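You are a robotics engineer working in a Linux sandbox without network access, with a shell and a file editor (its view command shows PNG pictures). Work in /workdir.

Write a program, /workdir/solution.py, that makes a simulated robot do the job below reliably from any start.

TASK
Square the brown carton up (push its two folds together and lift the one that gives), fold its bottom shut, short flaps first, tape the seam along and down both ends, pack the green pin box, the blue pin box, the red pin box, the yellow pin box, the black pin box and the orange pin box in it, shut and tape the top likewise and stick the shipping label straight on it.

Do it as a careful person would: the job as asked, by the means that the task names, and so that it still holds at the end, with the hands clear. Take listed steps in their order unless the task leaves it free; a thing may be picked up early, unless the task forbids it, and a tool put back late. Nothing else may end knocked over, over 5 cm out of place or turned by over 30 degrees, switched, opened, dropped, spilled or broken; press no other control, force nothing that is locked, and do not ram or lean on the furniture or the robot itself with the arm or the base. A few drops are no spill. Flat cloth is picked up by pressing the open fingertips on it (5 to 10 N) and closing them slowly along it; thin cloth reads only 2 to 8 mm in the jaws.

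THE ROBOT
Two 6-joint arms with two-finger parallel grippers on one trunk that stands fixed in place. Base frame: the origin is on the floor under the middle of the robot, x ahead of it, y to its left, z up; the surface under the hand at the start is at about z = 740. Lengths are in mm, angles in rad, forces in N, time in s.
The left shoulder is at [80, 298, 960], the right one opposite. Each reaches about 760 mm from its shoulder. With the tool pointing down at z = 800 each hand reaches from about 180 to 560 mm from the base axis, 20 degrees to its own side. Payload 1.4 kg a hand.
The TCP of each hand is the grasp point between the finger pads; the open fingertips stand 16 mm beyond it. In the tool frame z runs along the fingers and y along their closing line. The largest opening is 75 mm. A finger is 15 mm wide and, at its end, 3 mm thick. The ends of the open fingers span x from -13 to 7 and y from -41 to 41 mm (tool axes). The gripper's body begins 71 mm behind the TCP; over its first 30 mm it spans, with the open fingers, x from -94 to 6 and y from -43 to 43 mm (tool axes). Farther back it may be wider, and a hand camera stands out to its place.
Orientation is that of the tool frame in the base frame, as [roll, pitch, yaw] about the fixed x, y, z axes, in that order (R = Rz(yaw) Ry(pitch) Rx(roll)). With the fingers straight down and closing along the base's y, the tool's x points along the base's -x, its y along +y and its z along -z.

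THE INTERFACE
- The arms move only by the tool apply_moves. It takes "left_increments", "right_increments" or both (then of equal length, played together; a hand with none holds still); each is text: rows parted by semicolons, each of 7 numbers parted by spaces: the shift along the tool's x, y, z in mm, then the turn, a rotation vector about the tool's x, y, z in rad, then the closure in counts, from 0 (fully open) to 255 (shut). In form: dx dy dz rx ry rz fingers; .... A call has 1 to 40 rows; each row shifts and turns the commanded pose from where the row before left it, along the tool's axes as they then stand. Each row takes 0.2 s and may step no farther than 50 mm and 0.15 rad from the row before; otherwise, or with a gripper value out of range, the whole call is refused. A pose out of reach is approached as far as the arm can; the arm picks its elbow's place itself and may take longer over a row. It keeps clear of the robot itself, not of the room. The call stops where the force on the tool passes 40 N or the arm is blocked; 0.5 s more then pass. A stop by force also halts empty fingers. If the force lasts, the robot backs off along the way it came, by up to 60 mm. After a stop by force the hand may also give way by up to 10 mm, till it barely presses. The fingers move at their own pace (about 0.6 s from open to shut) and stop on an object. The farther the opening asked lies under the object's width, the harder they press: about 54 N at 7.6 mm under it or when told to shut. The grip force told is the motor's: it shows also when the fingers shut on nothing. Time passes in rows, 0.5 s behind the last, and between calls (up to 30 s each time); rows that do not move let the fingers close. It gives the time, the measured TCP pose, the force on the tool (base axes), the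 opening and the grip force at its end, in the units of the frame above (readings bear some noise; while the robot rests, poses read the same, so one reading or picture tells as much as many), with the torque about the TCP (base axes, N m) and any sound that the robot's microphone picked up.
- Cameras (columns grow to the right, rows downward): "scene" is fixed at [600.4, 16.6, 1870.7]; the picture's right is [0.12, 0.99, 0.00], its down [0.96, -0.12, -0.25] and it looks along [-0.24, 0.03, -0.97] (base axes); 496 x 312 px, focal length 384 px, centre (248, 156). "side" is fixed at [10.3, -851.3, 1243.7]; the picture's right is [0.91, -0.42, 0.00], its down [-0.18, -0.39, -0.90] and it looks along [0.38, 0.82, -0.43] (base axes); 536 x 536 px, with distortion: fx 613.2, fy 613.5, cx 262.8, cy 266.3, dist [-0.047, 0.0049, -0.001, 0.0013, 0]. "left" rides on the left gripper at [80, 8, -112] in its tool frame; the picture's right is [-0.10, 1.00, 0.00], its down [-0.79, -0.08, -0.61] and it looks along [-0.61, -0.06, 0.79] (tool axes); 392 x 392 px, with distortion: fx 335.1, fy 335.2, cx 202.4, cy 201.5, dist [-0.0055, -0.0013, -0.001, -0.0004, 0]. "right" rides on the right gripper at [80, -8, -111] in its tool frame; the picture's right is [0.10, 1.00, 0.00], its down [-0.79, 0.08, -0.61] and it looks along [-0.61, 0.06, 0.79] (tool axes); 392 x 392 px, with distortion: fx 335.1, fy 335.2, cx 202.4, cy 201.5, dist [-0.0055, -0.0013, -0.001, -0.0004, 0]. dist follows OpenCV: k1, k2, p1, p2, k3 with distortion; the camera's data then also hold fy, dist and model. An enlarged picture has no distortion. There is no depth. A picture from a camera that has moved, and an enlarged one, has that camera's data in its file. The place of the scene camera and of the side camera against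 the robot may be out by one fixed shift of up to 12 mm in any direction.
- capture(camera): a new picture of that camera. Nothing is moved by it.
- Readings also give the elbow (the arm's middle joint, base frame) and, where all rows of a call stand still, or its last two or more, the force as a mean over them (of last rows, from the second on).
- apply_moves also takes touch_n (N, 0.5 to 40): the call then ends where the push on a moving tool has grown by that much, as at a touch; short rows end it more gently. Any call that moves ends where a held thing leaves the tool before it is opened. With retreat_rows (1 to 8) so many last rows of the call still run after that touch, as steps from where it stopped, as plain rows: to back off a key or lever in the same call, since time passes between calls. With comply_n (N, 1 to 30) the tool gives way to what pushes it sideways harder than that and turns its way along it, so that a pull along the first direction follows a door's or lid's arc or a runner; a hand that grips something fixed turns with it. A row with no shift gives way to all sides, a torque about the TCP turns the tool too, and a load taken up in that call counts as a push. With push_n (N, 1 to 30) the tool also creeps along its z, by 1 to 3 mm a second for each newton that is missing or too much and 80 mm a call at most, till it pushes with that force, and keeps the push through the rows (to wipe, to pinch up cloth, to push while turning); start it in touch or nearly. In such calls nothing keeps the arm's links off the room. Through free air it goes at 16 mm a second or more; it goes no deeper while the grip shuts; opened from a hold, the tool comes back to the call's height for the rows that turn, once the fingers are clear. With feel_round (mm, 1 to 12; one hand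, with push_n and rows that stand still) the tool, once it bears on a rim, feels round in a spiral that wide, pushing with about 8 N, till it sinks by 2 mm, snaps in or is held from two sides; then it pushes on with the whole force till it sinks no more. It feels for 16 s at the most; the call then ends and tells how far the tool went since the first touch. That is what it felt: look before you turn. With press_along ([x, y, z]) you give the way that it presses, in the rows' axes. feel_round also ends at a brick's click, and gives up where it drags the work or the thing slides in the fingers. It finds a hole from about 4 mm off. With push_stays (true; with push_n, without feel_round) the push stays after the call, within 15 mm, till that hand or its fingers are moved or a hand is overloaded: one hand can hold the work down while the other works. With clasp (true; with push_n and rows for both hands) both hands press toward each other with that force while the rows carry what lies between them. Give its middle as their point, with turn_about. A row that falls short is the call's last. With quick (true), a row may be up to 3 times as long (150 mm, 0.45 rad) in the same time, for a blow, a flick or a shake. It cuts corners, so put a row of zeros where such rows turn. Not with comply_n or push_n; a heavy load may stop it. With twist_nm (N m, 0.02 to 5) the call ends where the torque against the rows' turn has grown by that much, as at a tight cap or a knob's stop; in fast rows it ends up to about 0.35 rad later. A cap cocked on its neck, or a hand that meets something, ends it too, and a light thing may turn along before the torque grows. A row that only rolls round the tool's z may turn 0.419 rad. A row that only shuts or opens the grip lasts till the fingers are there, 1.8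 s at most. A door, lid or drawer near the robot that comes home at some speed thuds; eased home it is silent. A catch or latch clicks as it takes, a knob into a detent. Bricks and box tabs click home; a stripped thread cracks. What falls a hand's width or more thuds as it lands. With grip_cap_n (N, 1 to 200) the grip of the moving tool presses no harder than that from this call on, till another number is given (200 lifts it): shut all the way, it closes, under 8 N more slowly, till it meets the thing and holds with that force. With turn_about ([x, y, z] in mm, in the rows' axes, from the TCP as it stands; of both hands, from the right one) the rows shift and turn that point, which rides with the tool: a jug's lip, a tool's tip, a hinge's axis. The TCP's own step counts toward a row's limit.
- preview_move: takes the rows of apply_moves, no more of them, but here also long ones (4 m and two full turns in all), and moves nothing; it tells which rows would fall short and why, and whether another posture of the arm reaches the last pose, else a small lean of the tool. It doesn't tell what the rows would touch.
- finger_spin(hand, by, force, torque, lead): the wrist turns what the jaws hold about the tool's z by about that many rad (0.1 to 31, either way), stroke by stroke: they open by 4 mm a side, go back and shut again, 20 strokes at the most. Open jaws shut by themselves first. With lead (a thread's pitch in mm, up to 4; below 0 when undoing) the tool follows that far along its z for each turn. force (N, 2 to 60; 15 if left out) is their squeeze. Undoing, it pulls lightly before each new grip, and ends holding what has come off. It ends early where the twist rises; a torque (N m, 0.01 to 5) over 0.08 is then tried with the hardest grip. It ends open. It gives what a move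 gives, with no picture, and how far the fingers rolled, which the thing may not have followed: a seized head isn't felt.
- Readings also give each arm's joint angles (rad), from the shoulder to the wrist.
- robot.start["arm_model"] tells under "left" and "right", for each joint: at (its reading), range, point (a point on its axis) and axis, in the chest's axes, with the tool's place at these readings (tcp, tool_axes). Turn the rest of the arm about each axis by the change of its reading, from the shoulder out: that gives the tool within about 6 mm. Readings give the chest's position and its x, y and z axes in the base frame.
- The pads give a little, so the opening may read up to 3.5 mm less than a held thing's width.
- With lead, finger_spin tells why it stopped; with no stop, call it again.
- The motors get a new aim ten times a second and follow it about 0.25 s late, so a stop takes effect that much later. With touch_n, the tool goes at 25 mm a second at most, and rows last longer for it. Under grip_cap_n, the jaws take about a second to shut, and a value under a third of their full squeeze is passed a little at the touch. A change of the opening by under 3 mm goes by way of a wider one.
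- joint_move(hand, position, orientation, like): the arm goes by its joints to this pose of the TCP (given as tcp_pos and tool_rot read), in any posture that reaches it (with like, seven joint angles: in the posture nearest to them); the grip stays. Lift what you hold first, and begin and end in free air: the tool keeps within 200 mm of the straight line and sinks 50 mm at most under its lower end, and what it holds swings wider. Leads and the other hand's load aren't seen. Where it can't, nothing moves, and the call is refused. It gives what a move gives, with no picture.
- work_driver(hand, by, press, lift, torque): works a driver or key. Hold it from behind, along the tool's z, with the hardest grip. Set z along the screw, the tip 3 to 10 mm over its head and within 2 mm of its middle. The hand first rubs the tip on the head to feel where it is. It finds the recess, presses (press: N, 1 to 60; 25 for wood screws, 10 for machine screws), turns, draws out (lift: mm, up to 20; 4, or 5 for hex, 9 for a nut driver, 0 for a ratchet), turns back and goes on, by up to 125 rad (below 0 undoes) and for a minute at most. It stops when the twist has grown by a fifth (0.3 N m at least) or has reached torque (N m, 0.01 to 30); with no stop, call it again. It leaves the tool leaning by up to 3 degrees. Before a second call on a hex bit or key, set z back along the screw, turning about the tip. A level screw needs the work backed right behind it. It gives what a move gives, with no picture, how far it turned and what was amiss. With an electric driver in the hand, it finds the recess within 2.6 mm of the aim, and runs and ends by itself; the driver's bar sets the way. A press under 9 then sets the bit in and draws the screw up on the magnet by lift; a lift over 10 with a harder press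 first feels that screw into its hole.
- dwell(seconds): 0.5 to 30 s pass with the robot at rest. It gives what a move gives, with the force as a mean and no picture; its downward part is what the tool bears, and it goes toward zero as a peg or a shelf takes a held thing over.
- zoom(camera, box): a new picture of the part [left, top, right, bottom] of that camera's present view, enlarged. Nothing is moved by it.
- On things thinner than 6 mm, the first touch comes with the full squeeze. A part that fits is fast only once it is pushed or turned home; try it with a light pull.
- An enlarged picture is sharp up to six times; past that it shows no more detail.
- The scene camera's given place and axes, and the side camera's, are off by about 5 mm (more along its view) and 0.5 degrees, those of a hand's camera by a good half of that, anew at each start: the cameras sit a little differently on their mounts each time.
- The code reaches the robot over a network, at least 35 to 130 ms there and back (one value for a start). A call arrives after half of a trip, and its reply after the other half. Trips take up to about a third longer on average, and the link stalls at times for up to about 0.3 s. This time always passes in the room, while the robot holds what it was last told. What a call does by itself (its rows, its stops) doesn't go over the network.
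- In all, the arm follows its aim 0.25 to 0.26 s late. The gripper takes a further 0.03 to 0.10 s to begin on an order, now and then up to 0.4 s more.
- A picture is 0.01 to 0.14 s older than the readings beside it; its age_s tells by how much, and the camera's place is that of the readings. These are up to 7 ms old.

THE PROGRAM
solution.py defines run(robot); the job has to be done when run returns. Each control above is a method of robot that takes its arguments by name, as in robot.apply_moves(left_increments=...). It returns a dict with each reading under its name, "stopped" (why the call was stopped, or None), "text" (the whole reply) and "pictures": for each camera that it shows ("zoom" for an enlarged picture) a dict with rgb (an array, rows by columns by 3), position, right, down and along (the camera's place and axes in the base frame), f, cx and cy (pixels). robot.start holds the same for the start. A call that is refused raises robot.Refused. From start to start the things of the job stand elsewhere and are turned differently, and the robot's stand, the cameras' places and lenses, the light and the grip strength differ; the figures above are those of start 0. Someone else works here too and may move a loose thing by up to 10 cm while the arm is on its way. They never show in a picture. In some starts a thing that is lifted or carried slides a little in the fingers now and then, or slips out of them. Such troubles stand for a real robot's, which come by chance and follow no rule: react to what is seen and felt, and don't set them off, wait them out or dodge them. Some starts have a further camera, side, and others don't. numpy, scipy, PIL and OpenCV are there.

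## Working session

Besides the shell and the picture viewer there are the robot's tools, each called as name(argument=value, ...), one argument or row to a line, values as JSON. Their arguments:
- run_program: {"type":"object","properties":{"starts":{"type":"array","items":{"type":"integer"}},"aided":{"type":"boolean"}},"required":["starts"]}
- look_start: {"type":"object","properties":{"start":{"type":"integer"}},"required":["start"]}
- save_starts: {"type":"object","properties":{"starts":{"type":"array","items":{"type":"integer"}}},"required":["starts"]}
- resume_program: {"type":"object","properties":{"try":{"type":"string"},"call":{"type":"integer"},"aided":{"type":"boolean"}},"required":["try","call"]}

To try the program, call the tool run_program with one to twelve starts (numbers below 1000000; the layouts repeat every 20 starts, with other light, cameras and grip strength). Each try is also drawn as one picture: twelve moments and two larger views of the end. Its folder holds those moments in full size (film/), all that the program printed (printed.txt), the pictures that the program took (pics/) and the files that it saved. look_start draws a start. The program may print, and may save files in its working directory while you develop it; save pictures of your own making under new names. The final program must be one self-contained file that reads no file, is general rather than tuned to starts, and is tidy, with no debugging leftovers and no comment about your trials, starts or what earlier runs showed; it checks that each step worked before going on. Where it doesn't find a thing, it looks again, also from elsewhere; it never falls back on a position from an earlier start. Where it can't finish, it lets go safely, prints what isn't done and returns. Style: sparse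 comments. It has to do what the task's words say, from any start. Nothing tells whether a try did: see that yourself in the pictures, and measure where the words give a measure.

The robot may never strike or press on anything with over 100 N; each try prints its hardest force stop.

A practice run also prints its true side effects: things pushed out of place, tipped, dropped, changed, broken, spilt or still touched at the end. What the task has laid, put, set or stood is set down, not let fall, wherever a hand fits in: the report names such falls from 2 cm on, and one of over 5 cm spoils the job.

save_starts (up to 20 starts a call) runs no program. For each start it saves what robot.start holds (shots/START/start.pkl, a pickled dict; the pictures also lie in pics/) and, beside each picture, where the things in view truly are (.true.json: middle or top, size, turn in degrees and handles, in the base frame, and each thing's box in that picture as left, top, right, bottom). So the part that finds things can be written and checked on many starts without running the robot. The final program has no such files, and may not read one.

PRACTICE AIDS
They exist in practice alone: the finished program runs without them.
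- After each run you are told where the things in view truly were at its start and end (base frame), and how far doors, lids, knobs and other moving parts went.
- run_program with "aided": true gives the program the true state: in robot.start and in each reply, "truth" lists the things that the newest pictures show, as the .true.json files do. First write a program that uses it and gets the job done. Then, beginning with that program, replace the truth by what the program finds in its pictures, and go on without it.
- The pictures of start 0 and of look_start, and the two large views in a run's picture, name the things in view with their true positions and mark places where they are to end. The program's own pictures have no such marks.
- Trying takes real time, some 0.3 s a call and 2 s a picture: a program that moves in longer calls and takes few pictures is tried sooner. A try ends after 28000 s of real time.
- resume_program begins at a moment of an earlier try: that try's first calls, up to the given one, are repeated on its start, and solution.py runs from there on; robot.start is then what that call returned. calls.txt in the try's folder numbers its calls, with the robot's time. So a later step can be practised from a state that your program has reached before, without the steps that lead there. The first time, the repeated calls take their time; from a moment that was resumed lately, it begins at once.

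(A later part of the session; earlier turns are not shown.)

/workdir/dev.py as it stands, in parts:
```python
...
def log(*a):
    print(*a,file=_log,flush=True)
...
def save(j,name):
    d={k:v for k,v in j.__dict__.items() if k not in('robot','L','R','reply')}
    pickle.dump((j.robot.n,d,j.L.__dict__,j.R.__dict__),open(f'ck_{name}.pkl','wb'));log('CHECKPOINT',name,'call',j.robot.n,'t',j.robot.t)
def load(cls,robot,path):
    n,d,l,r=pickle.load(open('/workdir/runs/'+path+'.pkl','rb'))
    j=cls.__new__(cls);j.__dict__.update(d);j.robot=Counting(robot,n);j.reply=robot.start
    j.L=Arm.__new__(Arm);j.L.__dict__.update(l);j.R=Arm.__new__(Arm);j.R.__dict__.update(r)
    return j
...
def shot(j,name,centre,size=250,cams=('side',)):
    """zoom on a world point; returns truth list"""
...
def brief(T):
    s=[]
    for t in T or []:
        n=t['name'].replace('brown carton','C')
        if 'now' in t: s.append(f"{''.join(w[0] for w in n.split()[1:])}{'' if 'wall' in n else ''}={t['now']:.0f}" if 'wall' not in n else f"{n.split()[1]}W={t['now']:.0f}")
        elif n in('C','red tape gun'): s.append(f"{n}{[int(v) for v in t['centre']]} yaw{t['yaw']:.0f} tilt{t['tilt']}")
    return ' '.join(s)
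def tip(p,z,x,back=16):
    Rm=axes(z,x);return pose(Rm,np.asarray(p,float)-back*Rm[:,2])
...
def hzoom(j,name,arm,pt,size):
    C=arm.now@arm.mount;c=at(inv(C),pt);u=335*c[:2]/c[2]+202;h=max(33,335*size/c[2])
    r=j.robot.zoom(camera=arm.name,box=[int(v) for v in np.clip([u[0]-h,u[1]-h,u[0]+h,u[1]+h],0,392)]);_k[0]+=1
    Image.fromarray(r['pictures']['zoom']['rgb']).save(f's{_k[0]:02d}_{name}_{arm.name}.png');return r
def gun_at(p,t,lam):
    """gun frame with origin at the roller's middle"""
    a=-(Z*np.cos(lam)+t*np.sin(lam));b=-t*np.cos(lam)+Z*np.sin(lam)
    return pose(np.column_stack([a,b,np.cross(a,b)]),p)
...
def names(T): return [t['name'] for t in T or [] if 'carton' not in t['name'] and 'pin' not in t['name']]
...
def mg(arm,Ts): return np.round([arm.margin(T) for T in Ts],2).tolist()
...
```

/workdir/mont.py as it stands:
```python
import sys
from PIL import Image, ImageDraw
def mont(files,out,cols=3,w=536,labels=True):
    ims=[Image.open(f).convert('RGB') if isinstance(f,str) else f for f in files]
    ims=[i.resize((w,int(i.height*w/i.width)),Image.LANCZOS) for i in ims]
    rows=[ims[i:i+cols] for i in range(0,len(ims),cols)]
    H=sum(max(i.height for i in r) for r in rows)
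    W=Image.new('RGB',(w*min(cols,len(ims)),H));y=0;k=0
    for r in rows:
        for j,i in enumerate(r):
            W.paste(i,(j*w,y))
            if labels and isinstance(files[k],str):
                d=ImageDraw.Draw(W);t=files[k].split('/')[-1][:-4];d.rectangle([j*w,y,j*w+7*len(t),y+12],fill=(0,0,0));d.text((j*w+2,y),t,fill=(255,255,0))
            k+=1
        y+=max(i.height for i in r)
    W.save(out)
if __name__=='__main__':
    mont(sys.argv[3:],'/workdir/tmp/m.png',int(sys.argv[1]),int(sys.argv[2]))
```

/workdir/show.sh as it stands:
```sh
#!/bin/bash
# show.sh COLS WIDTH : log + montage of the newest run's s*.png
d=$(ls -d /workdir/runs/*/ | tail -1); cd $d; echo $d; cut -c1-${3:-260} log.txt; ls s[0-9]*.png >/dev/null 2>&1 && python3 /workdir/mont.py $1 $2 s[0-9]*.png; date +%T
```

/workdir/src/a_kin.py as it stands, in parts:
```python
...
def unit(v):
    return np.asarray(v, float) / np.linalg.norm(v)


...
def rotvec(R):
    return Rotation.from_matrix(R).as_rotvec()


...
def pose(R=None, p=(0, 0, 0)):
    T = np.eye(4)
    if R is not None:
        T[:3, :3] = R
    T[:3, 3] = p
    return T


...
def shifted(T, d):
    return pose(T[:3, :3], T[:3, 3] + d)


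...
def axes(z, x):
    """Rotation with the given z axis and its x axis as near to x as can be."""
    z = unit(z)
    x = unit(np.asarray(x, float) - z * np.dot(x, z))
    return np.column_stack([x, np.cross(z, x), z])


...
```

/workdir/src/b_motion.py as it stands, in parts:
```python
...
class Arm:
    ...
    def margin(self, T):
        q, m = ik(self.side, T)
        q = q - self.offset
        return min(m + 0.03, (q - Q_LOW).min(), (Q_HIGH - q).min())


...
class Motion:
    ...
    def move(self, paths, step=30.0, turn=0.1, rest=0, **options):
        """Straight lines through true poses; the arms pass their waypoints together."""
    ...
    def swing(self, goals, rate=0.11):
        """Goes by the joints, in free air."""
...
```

```bash
cd /workdir; ./show.sh 3 500
```

```text
/workdir/runs/033_start0/
[[10.3 -1.1  8.6]
 [-1.1 13.3 -2.8]
 [ 8.6 -2.8  9.7]]
-125 -40 [  13.2 -121.7  -28.8] drag [ 3.1 -1.1] F [ 0.  -3.4 -5.2] dr [ 0.   3.  -0.2] L [-2.  19.5  7.5]
-125 -30 [  11.3 -121.5  -19.6] drag [ 3.  -1.8] F [-0.3 -3.7 -5.8] dr [-0.   2.6 -0.3] L [-2.  19.5  7.5]
   SOUND 196 None ['heard: rip']
-125 -20 [   6.7 -120.8  -14.1] drag [ 2.9 -2.2] F [ 0.2 -3.7 -4.9] dr [-0.2  1.8 -0.1] L [-2.  19.5  7.5]
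-125 -10 [   4.2 -119.1   -5.1] drag [ 2.5 -2.2] F [ 0.4 -2.4 -3.5] dr [-0.5  1.4 -0.1] L [-2.1 20.1  6.7]
-125 -2 [  6.7 -93.    5.1] drag [ 2.2 -2.4] F [-0.2 -0.6 -4.2] dr [-3.9  2.  -2.6] L [-2.1 20.1  6.7]
up C[334, -93, 869] yaw-54 tilt90 fbf=91 bbf=91 lbf=102 red tape gun[478, -143, 1077] yaw-36 tilt92 rbf=100 backW=91 rightW=89 [  6.7 -93.    5.1] ['red tape gun'] [ 474.6 -143.2 1072.2]
   SOUND 200 None ['heard: rip']
-124 5 [ -1.7 -70.1   3.8] drag [-2.9  1.9] F [-0.1 -1.3 -2. ] dr [-7.3 -0.  -4.1] L [-2.1 20.1  6.7]
-121 9 [ -1.5 -87.8   3.3] drag [-6.4  5.1] F [-2.4  0.8 -2.5] dr [-4.4 -0.2 -2.4] L [-2.1 20.1  6.7]
   SOUND 202 None ['heard: rip']
-116 12 [  -7.3 -151.1    2. ] drag [-2.6  2.8] F [-0.4 -0.5 -4.4] dr [ 4.7 -1.4  3.2] L [-2.1 20.1  6.7]
   SOUND 203 None ['heard: snap']
-113 12 [ -21.6 -131.6  -12.3] drag [-2.2  6.1] F [-1.4  0.1 -4.2] dr [ 1.9 -4.3  2.5] L [-2.1 20.1  6.7]
corner C[334, -93, 869] yaw-54 tilt90 fbf=91 bbf=91 lbf=102 red tape gun[477, -165, 1062] yaw-70 tilt86 rbf=100 backW=91 rightW=89 [ -21.6 -131.6  -12.3] ['red tape gun'] [ 474.4 -166.2 1057.3]
-103 12 [   3.1 -117.5   -0.7] drag [-1.   4.7] F [ 0.2 -1.  -3.1] dr [ 1.7 -0.7  1.2] L [-2.1 20.1  6.7]
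-90 12 [   1.5 -112.9    0.2] drag [0.9 2.9] F [ 0.7 -2.  -3.4] dr [ 2.6 -0.7  2.1] L [-2.1 20.1  6.7]
   SOUND 207 None ['heard: rip']
-75 12 [  7.3 -66.4   3.8] drag [0.6 1.6] F [ 0.5 -0.2  0.7] dr [-1.   0.3 -0.5] L [-2.  19.6  7. ]
top C[334, -93, 869] yaw-54 tilt90 fbf=91 bbf=91 lbf=102 red tape gun[455, -104, 1080] yaw-51 tilt91 rbf=100 backW=91 rightW=89 [  7.3 -66.4   3.8] ['red tape gun'] [ 451.6 -104.6 1073.5]
CHECKPOINT top call 208 t 261.2
18:02:58
```

View /workdir/tmp/m.png

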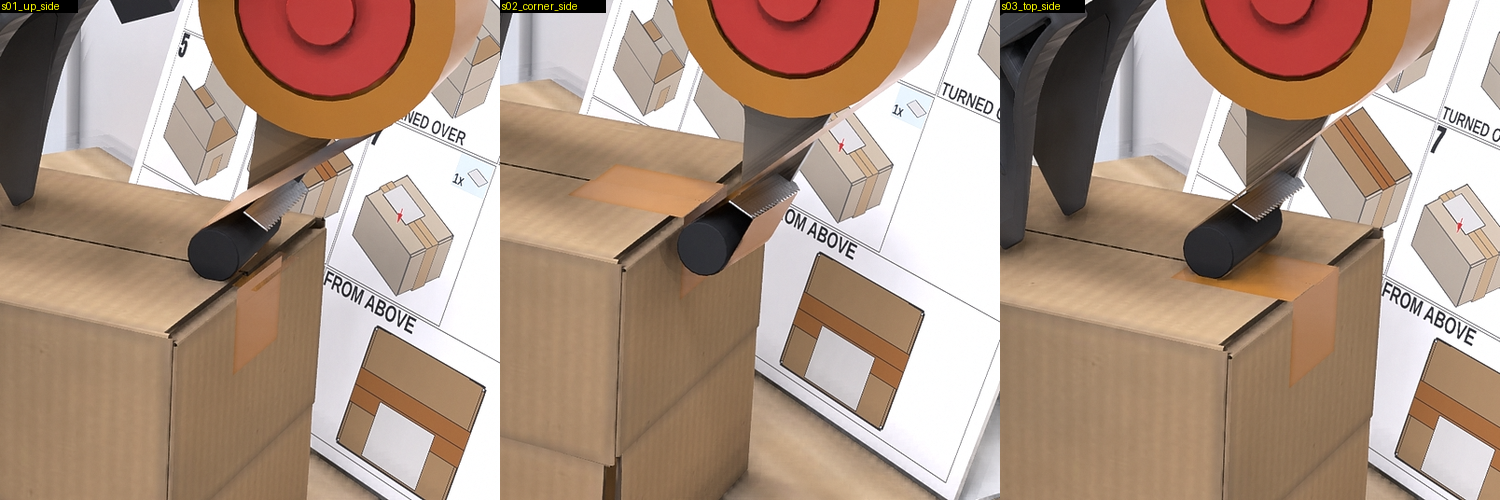

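```bash
cd /workdir
cat > solution.py <<'EOF'
exec(open('/workdir/dev.py').read())
def run(robot):
    j=load(Motion,robot,'033_start0/ck_top');L,R=j.L,j.R;H=j.H
    M=j.M;Mr=M[:3,:3];u,t=Mr[:,0],Mr[:,1]
    g=lambda s,h,lam:gun_at(at(M,[0,s,h]),t,rad(lam))@H
    rp=at(inv(H),[0,0,0]);rol=lambda:at(inv(M)@R.now@inv(H),[0,0,0])
    def look(n,size=260,c=None):
        T=shot(j,n,at(M,c if c is not None else [0,60,60]),size);log(n,brief(T),rol(),names(T),at(R.now@inv(H),[-141.5,50.5,0]))
    def step(s,h,lam,ft,fz,st=6):
        R.loads['p']=(t*ft+Z*fz,rp)
        j.move({R:g(s,h,lam)},step=st)
        log(f'{s:.0f} {h:.0f}',rol(),'F',Mr.T@R.force,'dr',Mr.T@deg(rotvec(R.aim[:3,:3]@R.now[:3,:3].T)),'L',at(inv(M)@L.now,[0,0,14]))
    step(-70,6,16,1,-7)
    P=lambda uu,v,h:M@tip([uu,v,h],-Z-X*.35-Y*.35,Y)
    log(mg(L,[P(60,-20,0),P(60,20,0),P(60,20,40)]))
    L.loads={};j.move({L:shifted(L.aim,Z*25)},step=10);L.fingers=255;look('loff')
    j.move({L:[P(60,0,30),P(60,-10,0)]},step=12);L.loads={'p':(-Z*14,[0,0,14])};j.move({L:P(60,-10,0)},rest=2);look('lon');save(j,'lon')
    for s in (-40,0,40,70,90): 
        step(s,6,np.interp(s,[-70,90],[16,46]),3,-6)
        if s in(0,): look(f's{s}')
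    look('s90');shot(j,'sc',at(M,[0,60,60]),300,('scene',));save(j,'s90')
EOF
```

```text
(no output)
```

resume_program(
  try="033_start0",
  call=208,
  aided=true,
)

```text
start 0: the program ran to its end; ended at 277 s after 14 calls; force stops 0; side effects: pk carton back bottom is still touched; pk gun is still touched; picture: runs/034_start0/film.png
truly, at the start (base frame, mm): brown carton middle [435.0, 86.0, 742.0], turned -84.0 degrees; pin box middle [315.0, 317.0, 755.0], turned -93.0 degrees; brown carton inside top [393.0, 82.0, 823.0], turned -84.0 degrees; pin box middle [355.0, 459.0, 755.0], turned -163.0 degrees; pin box middle [396.0, 262.0, 755.0], turned -49.0 degrees; pin box middle [507.0, 438.0, 755.0], turned -114.0 degrees; pin box middle [525.0, 305.0, 755.0], turned -119.0 degrees; pin box middle [601.0, 437.0, 755.0], turned -71.0 degrees; shipping label middle [326.0, -472.0, 815.0], turned -85.0 degrees; brown carton front bottom flap middle [347.0, 78.0, 742.0], turned to 0.0 degrees (shut 90.0, open 0.0); brown carton left bottom flap middle [347.0, 108.0, 748.0], turned to 0.0 degrees (shut 90.0, open 0.0); brown carton back bottom flap middle [362.0, -81.0, 751.0], turned to 0.0 degrees (shut 90.0, open 0.0); brown carton right bottom flap middle [369.0, -111.0, 745.0], turned to -0.0 degrees (shut 90.0, open 0.0); brown carton left wall middle [432.0, 116.0, 748.0], turned to 2.0 degrees (shut 90.0, open 0.0); brown carton back wall middle [451.0, -73.0, 751.0], turned to 178.0 degrees (shut 90.0, open 0.0); brown carton right wall middle [454.0, -103.0, 745.0], turned to 2.0 degrees (shut 90.0, open 0.0)
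truly, at the end (base frame, mm): brown carton middle [333.0, -94.0, 869.0], turned -54.0 degrees; pin box middle [315.0, 317.0, 755.0], turned -93.0 degrees; brown carton inside top [399.0, -46.0, 911.0], turned -54.0 degrees; pin box middle [355.0, 459.0, 755.0], turned -163.0 degrees; pin box middle [392.0, 282.0, 755.0], turned -47.0 degrees; pin box middle [507.0, 438.0, 755.0], turned -114.0 degrees; pin box middle [525.0, 305.0, 755.0], turned -119.0 degrees; pin box middle [601.0, 437.0, 755.0], turned -71.0 degrees; shipping label middle [326.0, -472.0, 815.0], turned -85.0 degrees; brown carton back bottom flap middle [433.0, -23.0, 916.0], turned to 90.8 degrees (shut 90.0, open 0.0); brown carton back wall middle [466.0, 1.0, 869.0], turned to 90.7 degrees (shut 90.0, open 0.0); red tape gun middle [363.0, 16.0, 1078.0], turned -48.0 degrees; brown carton right bottom flap middle [442.0, -105.0, 906.0], turned to 100.2 degrees (shut 90.0, open 0.0); brown carton left bottom flap middle [357.0, 12.0, 905.0], turned to 102.3 degrees (shut 90.0, open 0.0); brown carton front bottom flap middle [366.0, -70.0, 916.0], turned to 90.9 degrees (shut 90.0, open 0.0); brown carton right wall middle [465.0, -137.0, 869.0], turned to 89.3 degrees (shut 90.0, open 0.0)
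truly, parts that move: brown carton front bottom flap turns from 90 (shut) to 0 (open) degrees: 0 at the start, 0 to 90.9 on the way, 90.9 at the end; brown carton left bottom flap turns from 90 (shut) to 0 (open) degrees: 0 at the start, 0 to 102.5 on the way, 102.3 at the end; brown carton back bottom flap turns from 90 (shut) to 0 (open) degrees: 0 at the start, 0 to 90.8 on the way, 90.8 at the end; brown carton right bottom flap turns from 90 (shut) to 0 (open) degrees: -0 at the start, -0 to 100.3 on the way, 100.2 at the end; brown carton left wall turns from 90 (shut) to 0 (open) degrees: 2 at the start, 2 to 89.3 on the way, 89.3 at the end; brown carton back wall turns from 90 (shut) to 0 (open) degrees: 178 at the start, 90.7 to 178 on the way, 90.7 at the end; brown carton right wall turns from 90 (shut) to 0 (open) degrees: 2 at the start, 2 to 89.3 on the way, 89.3 at the end
```

```bash
cd /workdir; ./show.sh 3 500
```

```text
/workdir/runs/034_start0/
-70 6 [  0.8 -62.1   2.1] F [ 1.4 -1.5  3.3] dr [-1.3 -0.  -0.5] L [-2.  19.6  7. ]
[-0.33, 0.25, -0.1]
loff C[334, -93, 869] yaw-54 tilt90 fbf=91 bbf=91 lbf=102 red tape gun[449, -104, 1079] yaw-51 tilt91 rbf=100 backW=91 leftW=89 [  0.8 -62.1   2.1] ['red tape gun'] [ 445.  -105.1 1071.8]
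   SOUND 212 None ['heard: rip']
lon C[333, -94, 869] yaw-54 tilt90 bbf=91 backW=91 red tape gun[453, -109, 1080] yaw-52 tilt91 rbf=100 lbf=102 fbf=91 rightW=89 [  2.7 -70.5   1.9] ['red tape gun'] [ 449.5 -109.1 1071.7]
CHECKPOINT lon call 214 t 267.3
   SOUND 215 None ['heard: rip, rip']
-40 6 [ 3.4 -6.1  3.8] F [-0.4 -0.1  0.1] dr [-4.9  0.7 -2.7] L [61.8 -6.   7. ]
   SOUND 216 None ['heard: rip, rip']
0 6 [ 7.  31.6  4.2] F [-0.8 -1.8 -0.1] dr [-5.   1.7 -2.7] L [61.8 -6.   7. ]
s0 C[333, -94, 869] yaw-54 tilt90 bbf=91 backW=91 red tape gun[379, -7, 1079] yaw-46 tilt92 rbf=100 lbf=102 fbf=91 rightW=89 [ 7.  31.6  4.2] ['red tape gun'] [ 375.8   -8.9 1073.9]
   SOUND 218 None ['heard: rip']
   TEXT 218 right hand out of reach, approached as far as the arm can: row 7 (row 7: the arm would meet the other arm; short by 5.0 mm and 0.0 rad)
40 6 [ 8.2 48.1  4.1] F [-1.1 -1.5  1.1] dr [-8.4  1.7 -2. ] L [61.8 -6.   7. ]
   TEXT 219 right hand out of reach, approached as far as the arm can: row 1 (row 1: the arm would meet the other arm; short by 6.0 mm and 0.017 rad)
70 6 [ 8.2 48.1  4.1] F [-1.4 -1.4  0.3] dr [-14.    1.6  -2.1] L [61.8 -6.   7. ]
   TEXT 220 right hand out of reach, approached as far as the arm can: row 1 (row 1: the arm would meet the other arm; short by 6.0 mm and 0.0 rad)
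90 6 [ 8.2 48.1  4.1] F [-0.2 -2.   0. ] dr [-17.7   1.6  -2.1] L [61.8 -5.9  6. ]
s90 C[333, -94, 869] yaw-54 tilt90 bbf=91 backW=91 red tape gun[363, 16, 1078] yaw-48 tilt93 rbf=100 lbf=102 fbf=91 rightW=89 [ 8.2 48.1  4.1] ['red tape gun'] [ 360.7   13.6 1072.6]
CHECKPOINT s90 call 222 t 276.6
18:07:26
```

View /workdir/tmp/m.png

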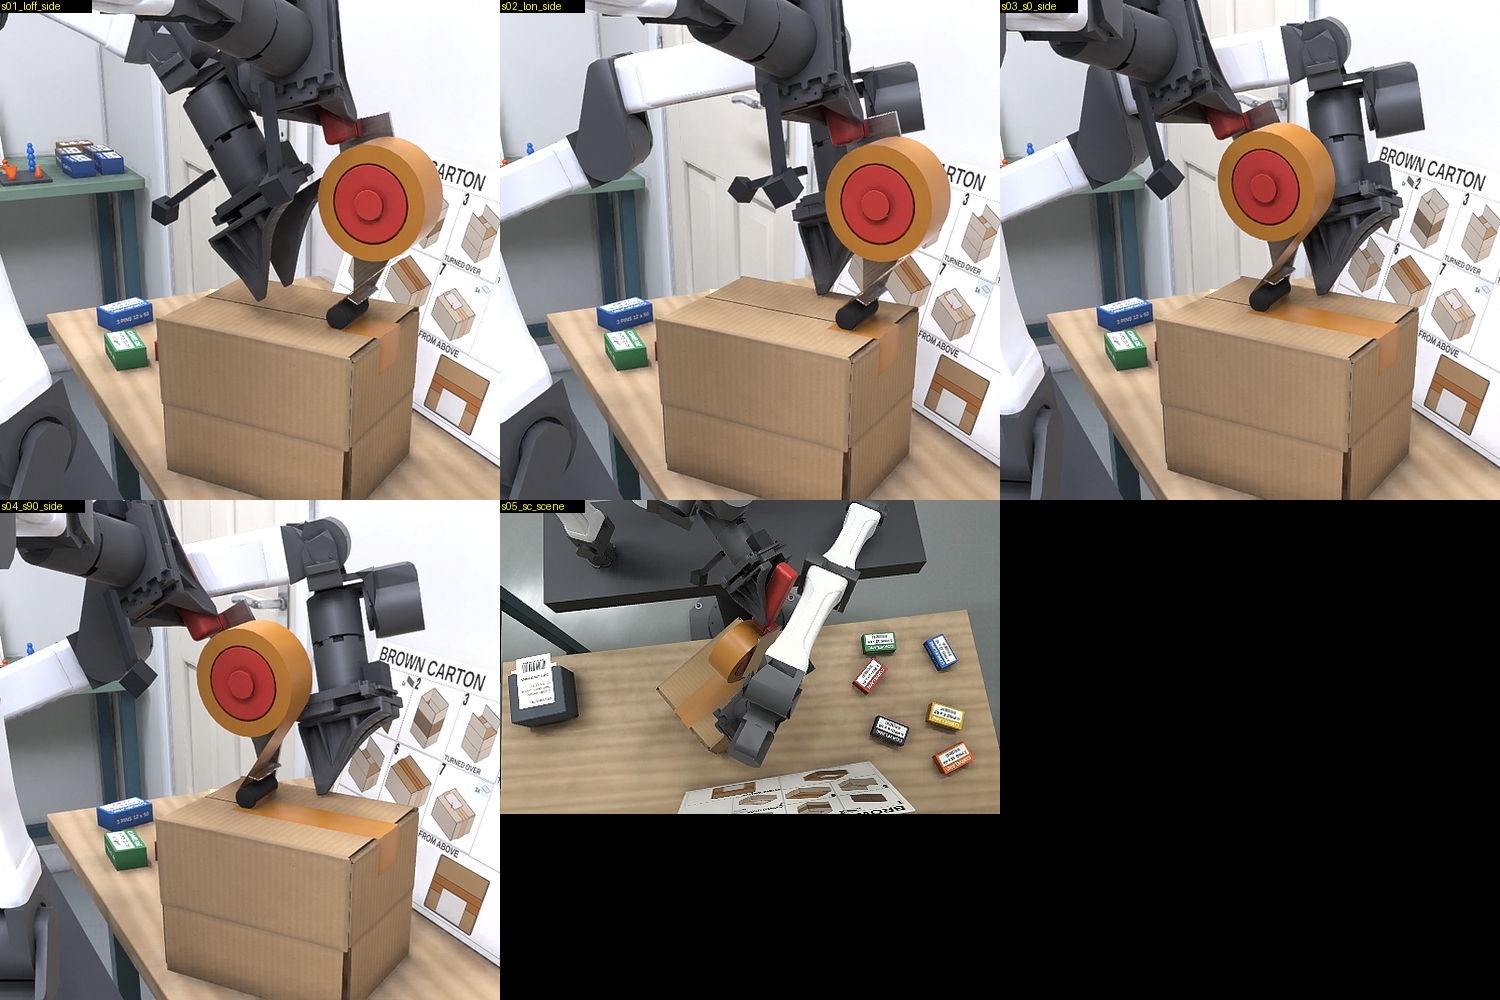

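```bash
cd /workdir
cat > solution.py <<'EOF'
exec(open('/workdir/dev.py').read())
def run(robot):
    j=load(Motion,robot,'034_start0/ck_lon');L,R=j.L,j.R;H=j.H
    M=j.M;Mr=M[:3,:3];u,t=Mr[:,0],Mr[:,1]
    g=lambda s,h,lam:gun_at(at(M,[0,s,h]),t,rad(lam))@H
    rp=at(inv(H),[0,0,0]);rol=lambda:at(inv(M)@R.now@inv(H),[0,0,0])
    def look(n,size=200,c=None):
        T=shot(j,n,at(M,c if c is not None else [0,60,20]),size);log(n,brief(T),rol(),names(T),at(R.now@inv(H),[-141.5,50.5,0]))
    def step(s,h,lam,ft,fz,st=6):
        R.loads['p']=(t*ft+Z*fz,rp)
        j.move({R:g(s,h,lam)},step=st)
        log(f'{s:.0f} {h:.0f}',rol(),'F',Mr.T@R.force,'dr',Mr.T@deg(rotvec(R.aim[:3,:3]@R.now[:3,:3].T)))
    L.loads={};j.move({L:[shifted(L.aim,Z*30),tip([400,150,980],[.3,0,-1],-X)]});j.swing({L:tip([250,560,950],[0,.3,-1],-Y)})
    for s in (-40,0,40,70,90): 
        step(s,5,np.interp(s,[-70,90],[16,46]),.7,-5)
    look('s90');save(j,'s90')
    for s,ft,fz in ((100,.5,-4),(106,.3,-3),(112,.2,-2),(118,0,-2),(124,0,-2),(130,0,-2),(136,0,-2)):
        step(s,5,48,ft,fz)
        if rol()[2]<-4: break
    look('corner',120,[0,110,0]);save(j,'corner')
    for h in (-15,-30,-45,-60): step(124,h,48,-1.3,-1)
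    look('down',120,[0,110,0]);save(j,'down')
    for lam in (40,32,24): step(124,-60,lam,-1.3,-1);look(f'l{lam}',120,[0,110,0])
EOF
```

```text
(no output)
```

resume_program(
  try="034_start0",
  call=214,
  aided=true,
)

```text
start 0: the program ran to its end; ended at 302 s after 27 calls; force stops 0; side effects: pk gun is still touched; picture: runs/035_start0/film.png
truly, at the start (base frame, mm): brown carton middle [435.0, 86.0, 742.0], turned -84.0 degrees; pin box middle [315.0, 317.0, 755.0], turned -93.0 degrees; brown carton inside top [393.0, 82.0, 823.0], turned -84.0 degrees; pin box middle [355.0, 459.0, 755.0], turned -163.0 degrees; pin box middle [396.0, 262.0, 755.0], turned -49.0 degrees; pin box middle [507.0, 438.0, 755.0], turned -114.0 degrees; pin box middle [525.0, 305.0, 755.0], turned -119.0 degrees; pin box middle [601.0, 437.0, 755.0], turned -71.0 degrees; shipping label middle [326.0, -472.0, 815.0], turned -85.0 degrees; brown carton front bottom flap middle [347.0, 78.0, 742.0], turned to 0.0 degrees (shut 90.0, open 0.0); brown carton left bottom flap middle [347.0, 108.0, 748.0], turned to 0.0 degrees (shut 90.0, open 0.0); brown carton back bottom flap middle [362.0, -81.0, 751.0], turned to 0.0 degrees (shut 90.0, open 0.0); brown carton right bottom flap middle [369.0, -111.0, 745.0], turned to -0.0 degrees (shut 90.0, open 0.0); brown carton left wall middle [432.0, 116.0, 748.0], turned to 2.0 degrees (shut 90.0, open 0.0); brown carton back wall middle [451.0, -73.0, 751.0], turned to 178.0 degrees (shut 90.0, open 0.0); brown carton right wall middle [454.0, -103.0, 745.0], turned to 2.0 degrees (shut 90.0, open 0.0)
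truly, at the end (base frame, mm): brown carton middle [347.0, -114.0, 869.0], turned -54.0 degrees; pin box middle [315.0, 317.0, 755.0], turned -93.0 degrees; brown carton inside top [413.0, -66.0, 911.0], turned -54.0 degrees; pin box middle [355.0, 459.0, 755.0], turned -163.0 degrees; pin box middle [392.0, 282.0, 755.0], turned -47.0 degrees; pin box middle [507.0, 438.0, 755.0], turned -114.0 degrees; pin box middle [525.0, 305.0, 755.0], turned -119.0 degrees; pin box middle [601.0, 437.0, 755.0], turned -71.0 degrees; shipping label middle [326.0, -472.0, 815.0], turned -85.0 degrees; red tape gun middle [323.0, 63.0, 1008.0], turned -55.0 degrees; brown carton left bottom flap middle [371.0, -9.0, 905.0], turned to 101.4 degrees (shut 90.0, open 0.0); brown carton left wall middle [348.0, 24.0, 869.0], turned to 89.3 degrees (shut 90.0, open 0.0); brown carton front bottom flap middle [380.0, -90.0, 917.0], turned to 90.9 degrees (shut 90.0, open 0.0); brown carton back bottom flap middle [447.0, -43.0, 917.0], turned to 90.6 degrees (shut 90.0, open 0.0); brown carton back wall middle [480.0, -19.0, 869.0], turned to 90.7 degrees (shut 90.0, open 0.0); brown carton right bottom flap middle [456.0, -124.0, 908.0], turned to 98.0 degrees (shut 90.0, open 0.0)
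truly, parts that move: brown carton front bottom flap turns from 90 (shut) to 0 (open) degrees: 0 at the start, 0 to 90.9 on the way, 90.9 at the end; brown carton left bottom flap turns from 90 (shut) to 0 (open) degrees: 0 at the start, 0 to 102.5 on the way, 101.4 at the end; brown carton back bottom flap turns from 90 (shut) to 0 (open) degrees: 0 at the start, 0 to 90.8 on the way, 90.6 at the end; brown carton right bottom flap turns from 90 (shut) to 0 (open) degrees: -0 at the start, -0 to 100.3 on the way, 98 at the end; brown carton left wall turns from 90 (shut) to 0 (open) degrees: 2 at the start, 2 to 89.3 on the way, 89.3 at the end; brown carton back wall turns from 90 (shut) to 0 (open) degrees: 178 at the start, 90.7 to 178 on the way, 90.7 at the end; brown carton right wall turns from 90 (shut) to 0 (open) degrees: 2 at the start, 2 to 89.3 on the way, 89.3 at the end; brown carton left top flap turns from 90 (shut) to 0 (open) degrees: 0 at the start, 0 to 0 on the way, 0 at the end
```

```bash
cd /workdir; ./show.sh 3 500
```

```text
/workdir/runs/035_start0/
   SOUND 216 None ['heard: rip']
   SOUND 217 None ['heard: rip, rip']
-40 5 [ -0.6 -33.4   3.9] F [-0.1 -0.9 -0.2] dr [-1.3  0.4 -0.3]
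   SOUND 218 None ['heard: rip, rip']
0 5 [-1.4  1.9  4.6] F [-1.6 -1.2 -0.4] dr [-1.1  0.6  0.1]
   SOUND 219 None ['heard: rip']
40 5 [-0.2 41.9  5.1] F [-0.7 -1.7  0. ] dr [-1.   0.5 -0.1]
   SOUND 220 None ['heard: rip']
70 5 [ 1.9 71.3  5.6] F [-2.4 -2.7 -0.5] dr [-1.2  0.8  0.1]
   SOUND 221 None ['heard: rip']
90 5 [ 2.3 91.6  6.5] F [-1.5 -1.7  0.9] dr [-1.5  1.   0. ]
s90 C[333, -94, 869] yaw-54 tilt90 red tape gun[312, 84, 1065] yaw-52 tilt92 lbf=102 leftW=89 fbf=91 bbf=91 backW=91 ltf=0 [ 2.3 91.6  6.5] ['red tape gun'] [ 308.9   80.2 1062.7]
CHECKPOINT s90 call 222 t 285.2
   SOUND 223 None ['heard: rip']
100 5 [  2.6 100.7   7. ] F [-1.1 -0.6 -0.4] dr [-1.1  1.   0.1]
106 5 [  1.7 104.6   7.9] F [-0.7 -1.  -2.1] dr [-1.   0.7  0. ]
112 5 [  0.5 114.4   4.4] F [-1.9 -2.7 -5.7] dr [-1.8  0.6  0.3]
118 5 [  0.7 121.6  -0.7] F [-1.1 -2.9 -5.2] dr [-1.7  0.1 -0.1]
124 5 [  1.  129.5  -1.9] F [-1.5 -2.7 -4.8] dr [-1.9  0.1 -0.5]
130 5 [  1.5 135.6  -1.8] F [-1.4 -2.1 -5. ] dr [-1.8  0.1 -0.6]
136 5 [  1.7 141.6  -1.9] F [-1.5 -2.5 -4.2] dr [-1.8  0.1 -0.7]
corner C[333, -94, 869] yaw-54 tilt90 red tape gun[280, 129, 1053] yaw-53 tilt91 lbf=102 leftW=89 fbf=91 bbf=91 backW=91 rbf=98 [  1.7 141.6  -1.9] ['red tape gun'] [ 277.7  124.3 1052.4]
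CHECKPOINT corner call 230 t 291.2
124 -15 [ -4.  118.1 -18. ] F [ 0.7  1.2 -4.5] dr [ 1.5 -1.   0.4]
124 -30 [ -2.9 117.6 -27.5] F [ 1.   0.7 -3.6] dr [ 1.  -0.5  0.6]
124 -45 [ -2.6 117.8 -38. ] F [-1.   0.8 -2.9] dr [0.6 0.  0.8]
124 -60 [ -2.3 118.4 -54. ] F [ 0.1  0.2 -3.1] dr [0.4 0.1 0.8]
down C[335, -97, 869] yaw-54 tilt90 red tape gun[288, 114, 999] yaw-54 tilt91 leftW=89 lbf=102 fbf=91 bbf=91 backW=91 rbf=98 [ -2.3 118.4 -54. ] ['red tape gun'] [286.7 108.3 997.7]
CHECKPOINT down call 235 t 296.3
124 -60 [ -3.3 113.5 -61.6] F [ 1.9  2.8 -4.6] dr [ 2.3 -0.4  1.3]
l40 C[338, -101, 869] yaw-54 tilt90 red tape gun[299, 99, 997] yaw-55 tilt90 leftW=89 lbf=102 bbf=91 fbf=91 backW=91 rbf=98 [ -3.3 113.5 -61.6] ['red tape gun'] [298.4  92.9 997.1]
124 -60 [ -2.7 112.5 -61.5] F [ 1.9  2.3 -2.9] dr [ 2.2 -0.4  1. ]
l32 C[341, -105, 869] yaw-54 tilt90 red tape gun[312, 81, 1005] yaw-54 tilt90 lbf=102 leftW=89 bbf=91 fbf=91 backW=91 rbf=98 [ -2.7 112.5 -61.5] ['red tape gun'] [ 310.8   75.9 1003.9]
124 -60 [ -4.2 111.8 -62.9] F [-1.5  0.8 -4.2] dr [ 2.2 -0.6  1. ]
l24 C[347, -114, 869] yaw-54 tilt90 red tape gun[323, 63, 1008] yaw-55 tilt90 lbf=101 leftW=89 fbf=91 bbf=91 backW=91 rbf=98 [ -4.2 111.8 -62.9] ['red tape gun'] [ 322.3   58.  1006.3]
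18:12:27
```

View /workdir/tmp/m.png

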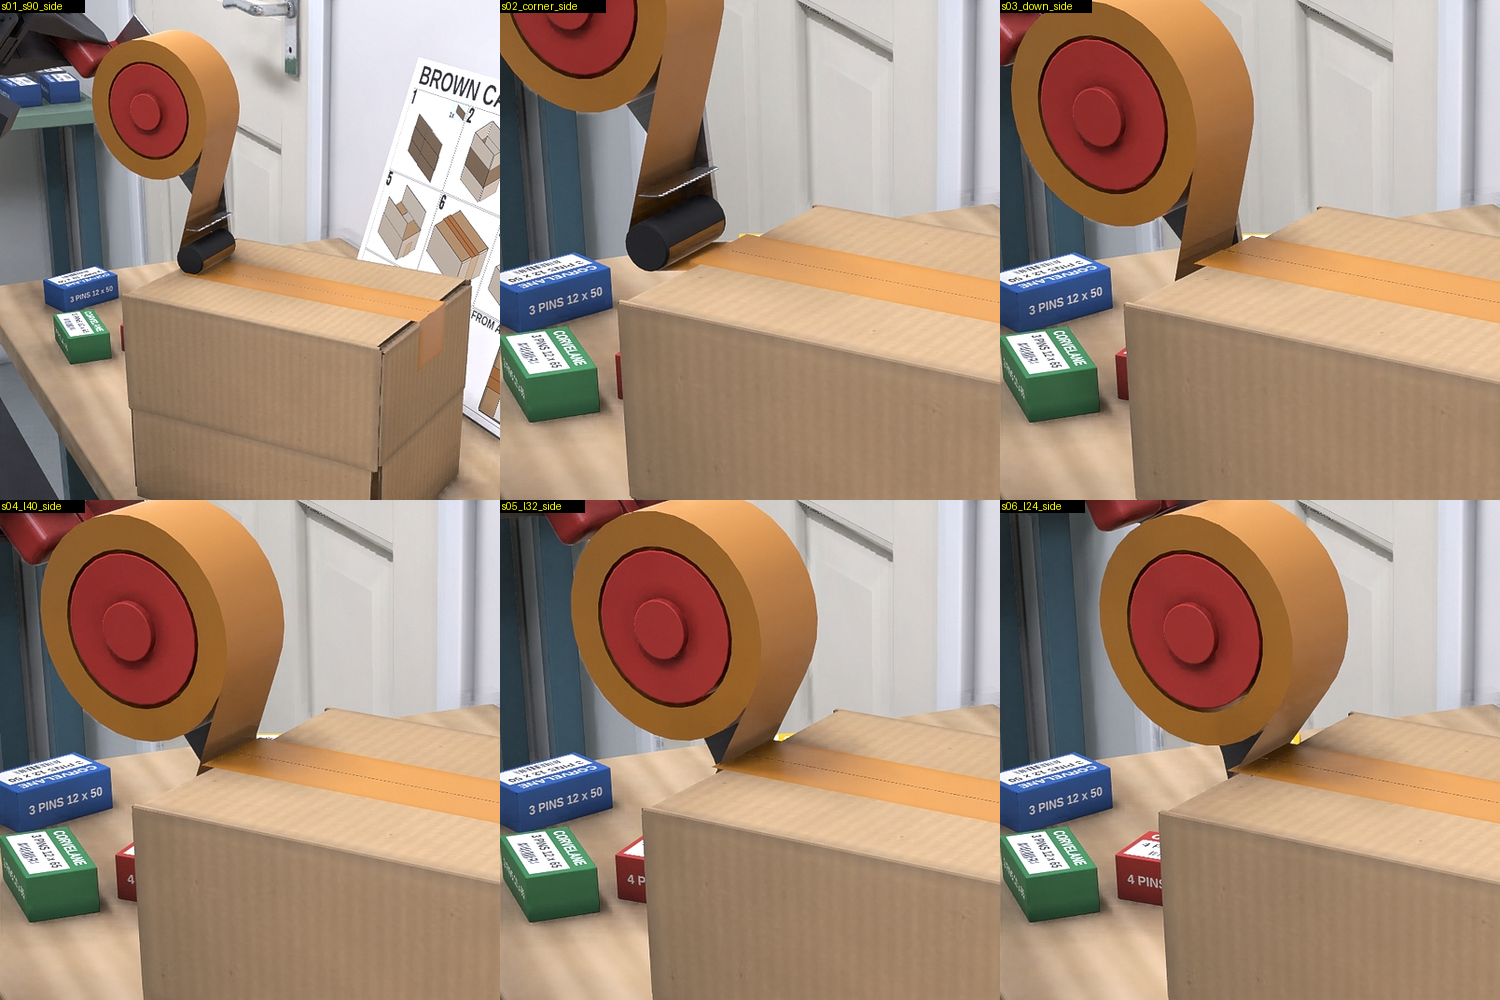

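```bash
cd /workdir
cat >> dev.py <<'EOF'
def view_pose(arm,eye,target):
    z=unit(np.asarray(target,float)-eye);best=None
    for r in np.arange(0,360,10):
        T=pose(axes(z,np.cross(z,Z))@rz(rad(r)),eye)@inv(arm.mount);m=min(arm.margin(T),.4)-.0005*min(r,360-r)
        if best is None or m>best[0]: best=(m,T)
    return best[1]
EOF
cat > solution.py <<'EOF'
exec(open('/workdir/dev.py').read())
def run(robot):
    j=load(Motion,robot,'035_start0/ck_down');L,R=j.L,j.R;H=j.H
    M=pose(rz(rad(36)),[401,-48,920]);Mr=M[:3,:3];u,t=Mr[:,0],Mr[:,1]
    g=lambda s,h,lam:gun_at(at(M,[0,s,h]),t,rad(lam))@H
    rp=at(inv(H),[0,0,0]);rol=lambda:at(inv(M)@R.now@inv(H),[0,0,0])
    def look(n,size=90):
        T=hzoom(j,n,L,at(M,[0,130,-25]),size)['truth'];log(n,brief(T),rol(),names(T))
    def step(s,h,lam,ft=0,fz=0,st=8):
        R.loads['p']=(t*ft+Z*fz,rp)
        j.move({R:g(s,h,lam)},step=st)
        log(f'{s:.0f} {h:.0f} {lam}',rol(),'F',Mr.T@R.force)
    V=view_pose(L,vec(500,380,950),at(M,[0,130,-25]));log(L.margin(V),V[:3,3]);j.swing({L:V});look('down');save(j,'view')
    step(145,-45,48);look('off')
    for lam in (30,15,0): step(145,-45,lam);look(f'l{lam}')
    step(140,-52,0);look('low')
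    step(170,-40,-15);look('a');step(200,-50,-30);look('b');step(240,-60,-40);look('c')
EOF
```

```text
(no output)
```

resume_program(
  try="035_start0",
  call=235,
  aided=true,
)

```text
start 0: the program ran to its end; ended at 317 s after 18 calls; force stops 0; side effects: pk gun is still touched; picture: runs/036_start0/film.png
truly, at the start (base frame, mm): brown carton middle [435.0, 86.0, 742.0], turned -84.0 degrees; pin box middle [315.0, 317.0, 755.0], turned -93.0 degrees; brown carton inside top [393.0, 82.0, 823.0], turned -84.0 degrees; pin box middle [355.0, 459.0, 755.0], turned -163.0 degrees; pin box middle [396.0, 262.0, 755.0], turned -49.0 degrees; pin box middle [507.0, 438.0, 755.0], turned -114.0 degrees; pin box middle [525.0, 305.0, 755.0], turned -119.0 degrees; pin box middle [601.0, 437.0, 755.0], turned -71.0 degrees; shipping label middle [326.0, -472.0, 815.0], turned -85.0 degrees; brown carton front bottom flap middle [347.0, 78.0, 742.0], turned to 0.0 degrees (shut 90.0, open 0.0); brown carton left bottom flap middle [347.0, 108.0, 748.0], turned to 0.0 degrees (shut 90.0, open 0.0); brown carton back bottom flap middle [362.0, -81.0, 751.0], turned to 0.0 degrees (shut 90.0, open 0.0); brown carton right bottom flap middle [369.0, -111.0, 745.0], turned to -0.0 degrees (shut 90.0, open 0.0); brown carton left wall middle [432.0, 116.0, 748.0], turned to 2.0 degrees (shut 90.0, open 0.0); brown carton back wall middle [451.0, -73.0, 751.0], turned to 178.0 degrees (shut 90.0, open 0.0); brown carton right wall middle [454.0, -103.0, 745.0], turned to 2.0 degrees (shut 90.0, open 0.0)
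truly, at the end (base frame, mm): brown carton middle [317.0, -65.0, 889.0], turned -56.0 degrees; pin box middle [315.0, 317.0, 755.0], turned -93.0 degrees; brown carton inside top [380.0, -11.0, 930.0], turned -56.0 degrees; pin box middle [355.0, 459.0, 755.0], turned -163.0 degrees; pin box middle [392.0, 282.0, 755.0], turned -47.0 degrees; pin box middle [507.0, 438.0, 755.0], turned -114.0 degrees; pin box middle [525.0, 305.0, 755.0], turned -119.0 degrees; pin box middle [601.0, 437.0, 755.0], turned -71.0 degrees; shipping label middle [326.0, -472.0, 815.0], turned -85.0 degrees; red tape gun middle [352.0, 63.0, 1007.0], turned 114.0 degrees; brown carton back bottom flap middle [414.0, 11.0, 936.0], turned to 90.6 degrees (shut 90.0, open 0.0); brown carton front bottom flap middle [345.0, -33.0, 936.0], turned to 90.8 degrees (shut 90.0, open 0.0); brown carton left bottom flap middle [342.0, 45.0, 909.0], turned to 101.1 degrees (shut 90.0, open 0.0); brown carton right bottom flap middle [420.0, -70.0, 943.0], turned to 97.9 degrees (shut 90.0, open 0.0); brown carton back wall middle [454.0, 25.0, 889.0], turned to 90.7 degrees (shut 90.0, open 0.0); brown carton left wall middle [325.0, 71.0, 864.0], turned to 89.3 degrees (shut 90.0, open 0.0)
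truly, parts that move: brown carton front bottom flap turns from 90 (shut) to 0 (open) degrees: 0 at the start, 0 to 90.9 on the way, 90.8 at the end; brown carton left bottom flap turns from 90 (shut) to 0 (open) degrees: 0 at the start, 0 to 102.5 on the way, 101.1 at the end; brown carton back bottom flap turns from 90 (shut) to 0 (open) degrees: 0 at the start, 0 to 90.8 on the way, 90.6 at the end; brown carton right bottom flap turns from 90 (shut) to 0 (open) degrees: -0 at the start, -0 to 100.2 on the way, 97.9 at the end; brown carton left wall turns from 90 (shut) to 0 (open) degrees: 2 at the start, 2 to 89.3 on the way, 89.3 at the end; brown carton back wall turns from 90 (shut) to 0 (open) degrees: 178 at the start, 90.7 to 178 on the way, 90.7 at the end; brown carton right wall turns from 90 (shut) to 0 (open) degrees: 2 at the start, 2 to 89.3 on the way, 89.3 at the end; brown carton left top flap turns from 90 (shut) to 0 (open) degrees: 0 at the start, 0 to 0 on the way, 0 at the end
```

```bash
cd /workdir; ./show.sh 3 420
```

```text
/workdir/runs/036_start0/
-0.07547069867172618 [438.7 258.7 929.8]
down C[335, -98, 869] yaw-54 tilt90 red tape gun[288, 114, 998] yaw-54 tilt91 leftW=89 lbf=102 ltf=0 backW=91 fbf=91 bbf=91 [ -1.2 120.4 -54.2] ['red tape gun']
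CHECKPOINT view call 237 t 302.6
145 -45 48 [  1.3 143.4 -38.7] F [-0.4 -1.6 -3.7]
off C[335, -98, 869] yaw-54 tilt90 red tape gun[279, 130, 1014] yaw-53 tilt91 leftW=89 lbf=101 backW=91 ltf=0 bbf=91 fbf=91 [  1.3 143.4 -38.7] ['red tape gun']
145 -45 30 [  5.8 148.6 -41.3] F [ 0.5  1.6 -3.9]
l30 C[335, -98, 869] yaw-54 tilt90 red tape gun[302, 100, 1027] yaw-51 tilt92 lbf=101 leftW=89 bbf=91 fbf=91 backW=91 ltf=0 [  5.8 148.6 -41.3] ['red tape gun']
145 -45 15 [  5.7 145.9 -42.8] F [-0.3  0.7 -4.4]
l15 C[335, -98, 869] yaw-54 tilt90 red tape gun[325, 67, 1029] yaw-49 tilt91 lbf=101 leftW=89 bbf=91 fbf=91 backW=91 ltf=0 [  5.7 145.9 -42.8] ['red tape gun']
145 -45 0 [  6.4 149.8 -39.2] F [ 1.7  0.4 -3.8]
l0 C[335, -98, 869] yaw-54 tilt90 red tape gun[348, 37, 1025] yaw23 tilt92 lbf=101 bbf=91 fbf=91 leftW=89 backW=91 rbf=98 [  6.4 149.8 -39.2] ['red tape gun']
140 -52 0 [ 11.5 150.4 -39.1] F [ 1.4  1.6 -2.4]
low C[335, -98, 869] yaw-54 tilt90 red tape gun[350, 38, 1025] yaw47 tilt93 lbf=101 bbf=91 fbf=91 leftW=89 backW=91 rbf=98 [ 11.5 150.4 -39.1] ['red tape gun']
170 -40 -15 [  9.  176.1 -29.3] F [ 0.1  0.8 -2.9]
a C[335, -98, 869] yaw-54 tilt90 red tape gun[356, 29, 1016] yaw118 tilt92 lbf=101 bbf=91 fbf=91 leftW=89 rbf=98 backW=91 [  9.  176.1 -29.3] ['red tape gun']
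   SOUND 250 None ['heard: snap']
200 -50 -30 [ 27.8 207.4  -7.1] F [ 0.5 -0.9  0.7]
b C[335, -98, 869] yaw-54 tilt90 red tape gun[364, 36, 1012] yaw113 tilt98 lbf=101 bbf=91 fbf=91 leftW=89 rbf=98 backW=91 [ 27.8 207.4  -7.1] ['red tape gun']
240 -60 -40 [ 33.9 255.2  15.3] F [-1.5 -0.3  3.6]
c C[317, -65, 889] yaw-56 tilt90 red tape gun[352, 63, 1007] yaw114 tilt102 bbf=91 fbf=91 lbf=101 rbf=98 backW=91 leftW=89 [ 33.9 255.2  15.3] ['red tape gun']
18:19:17
```

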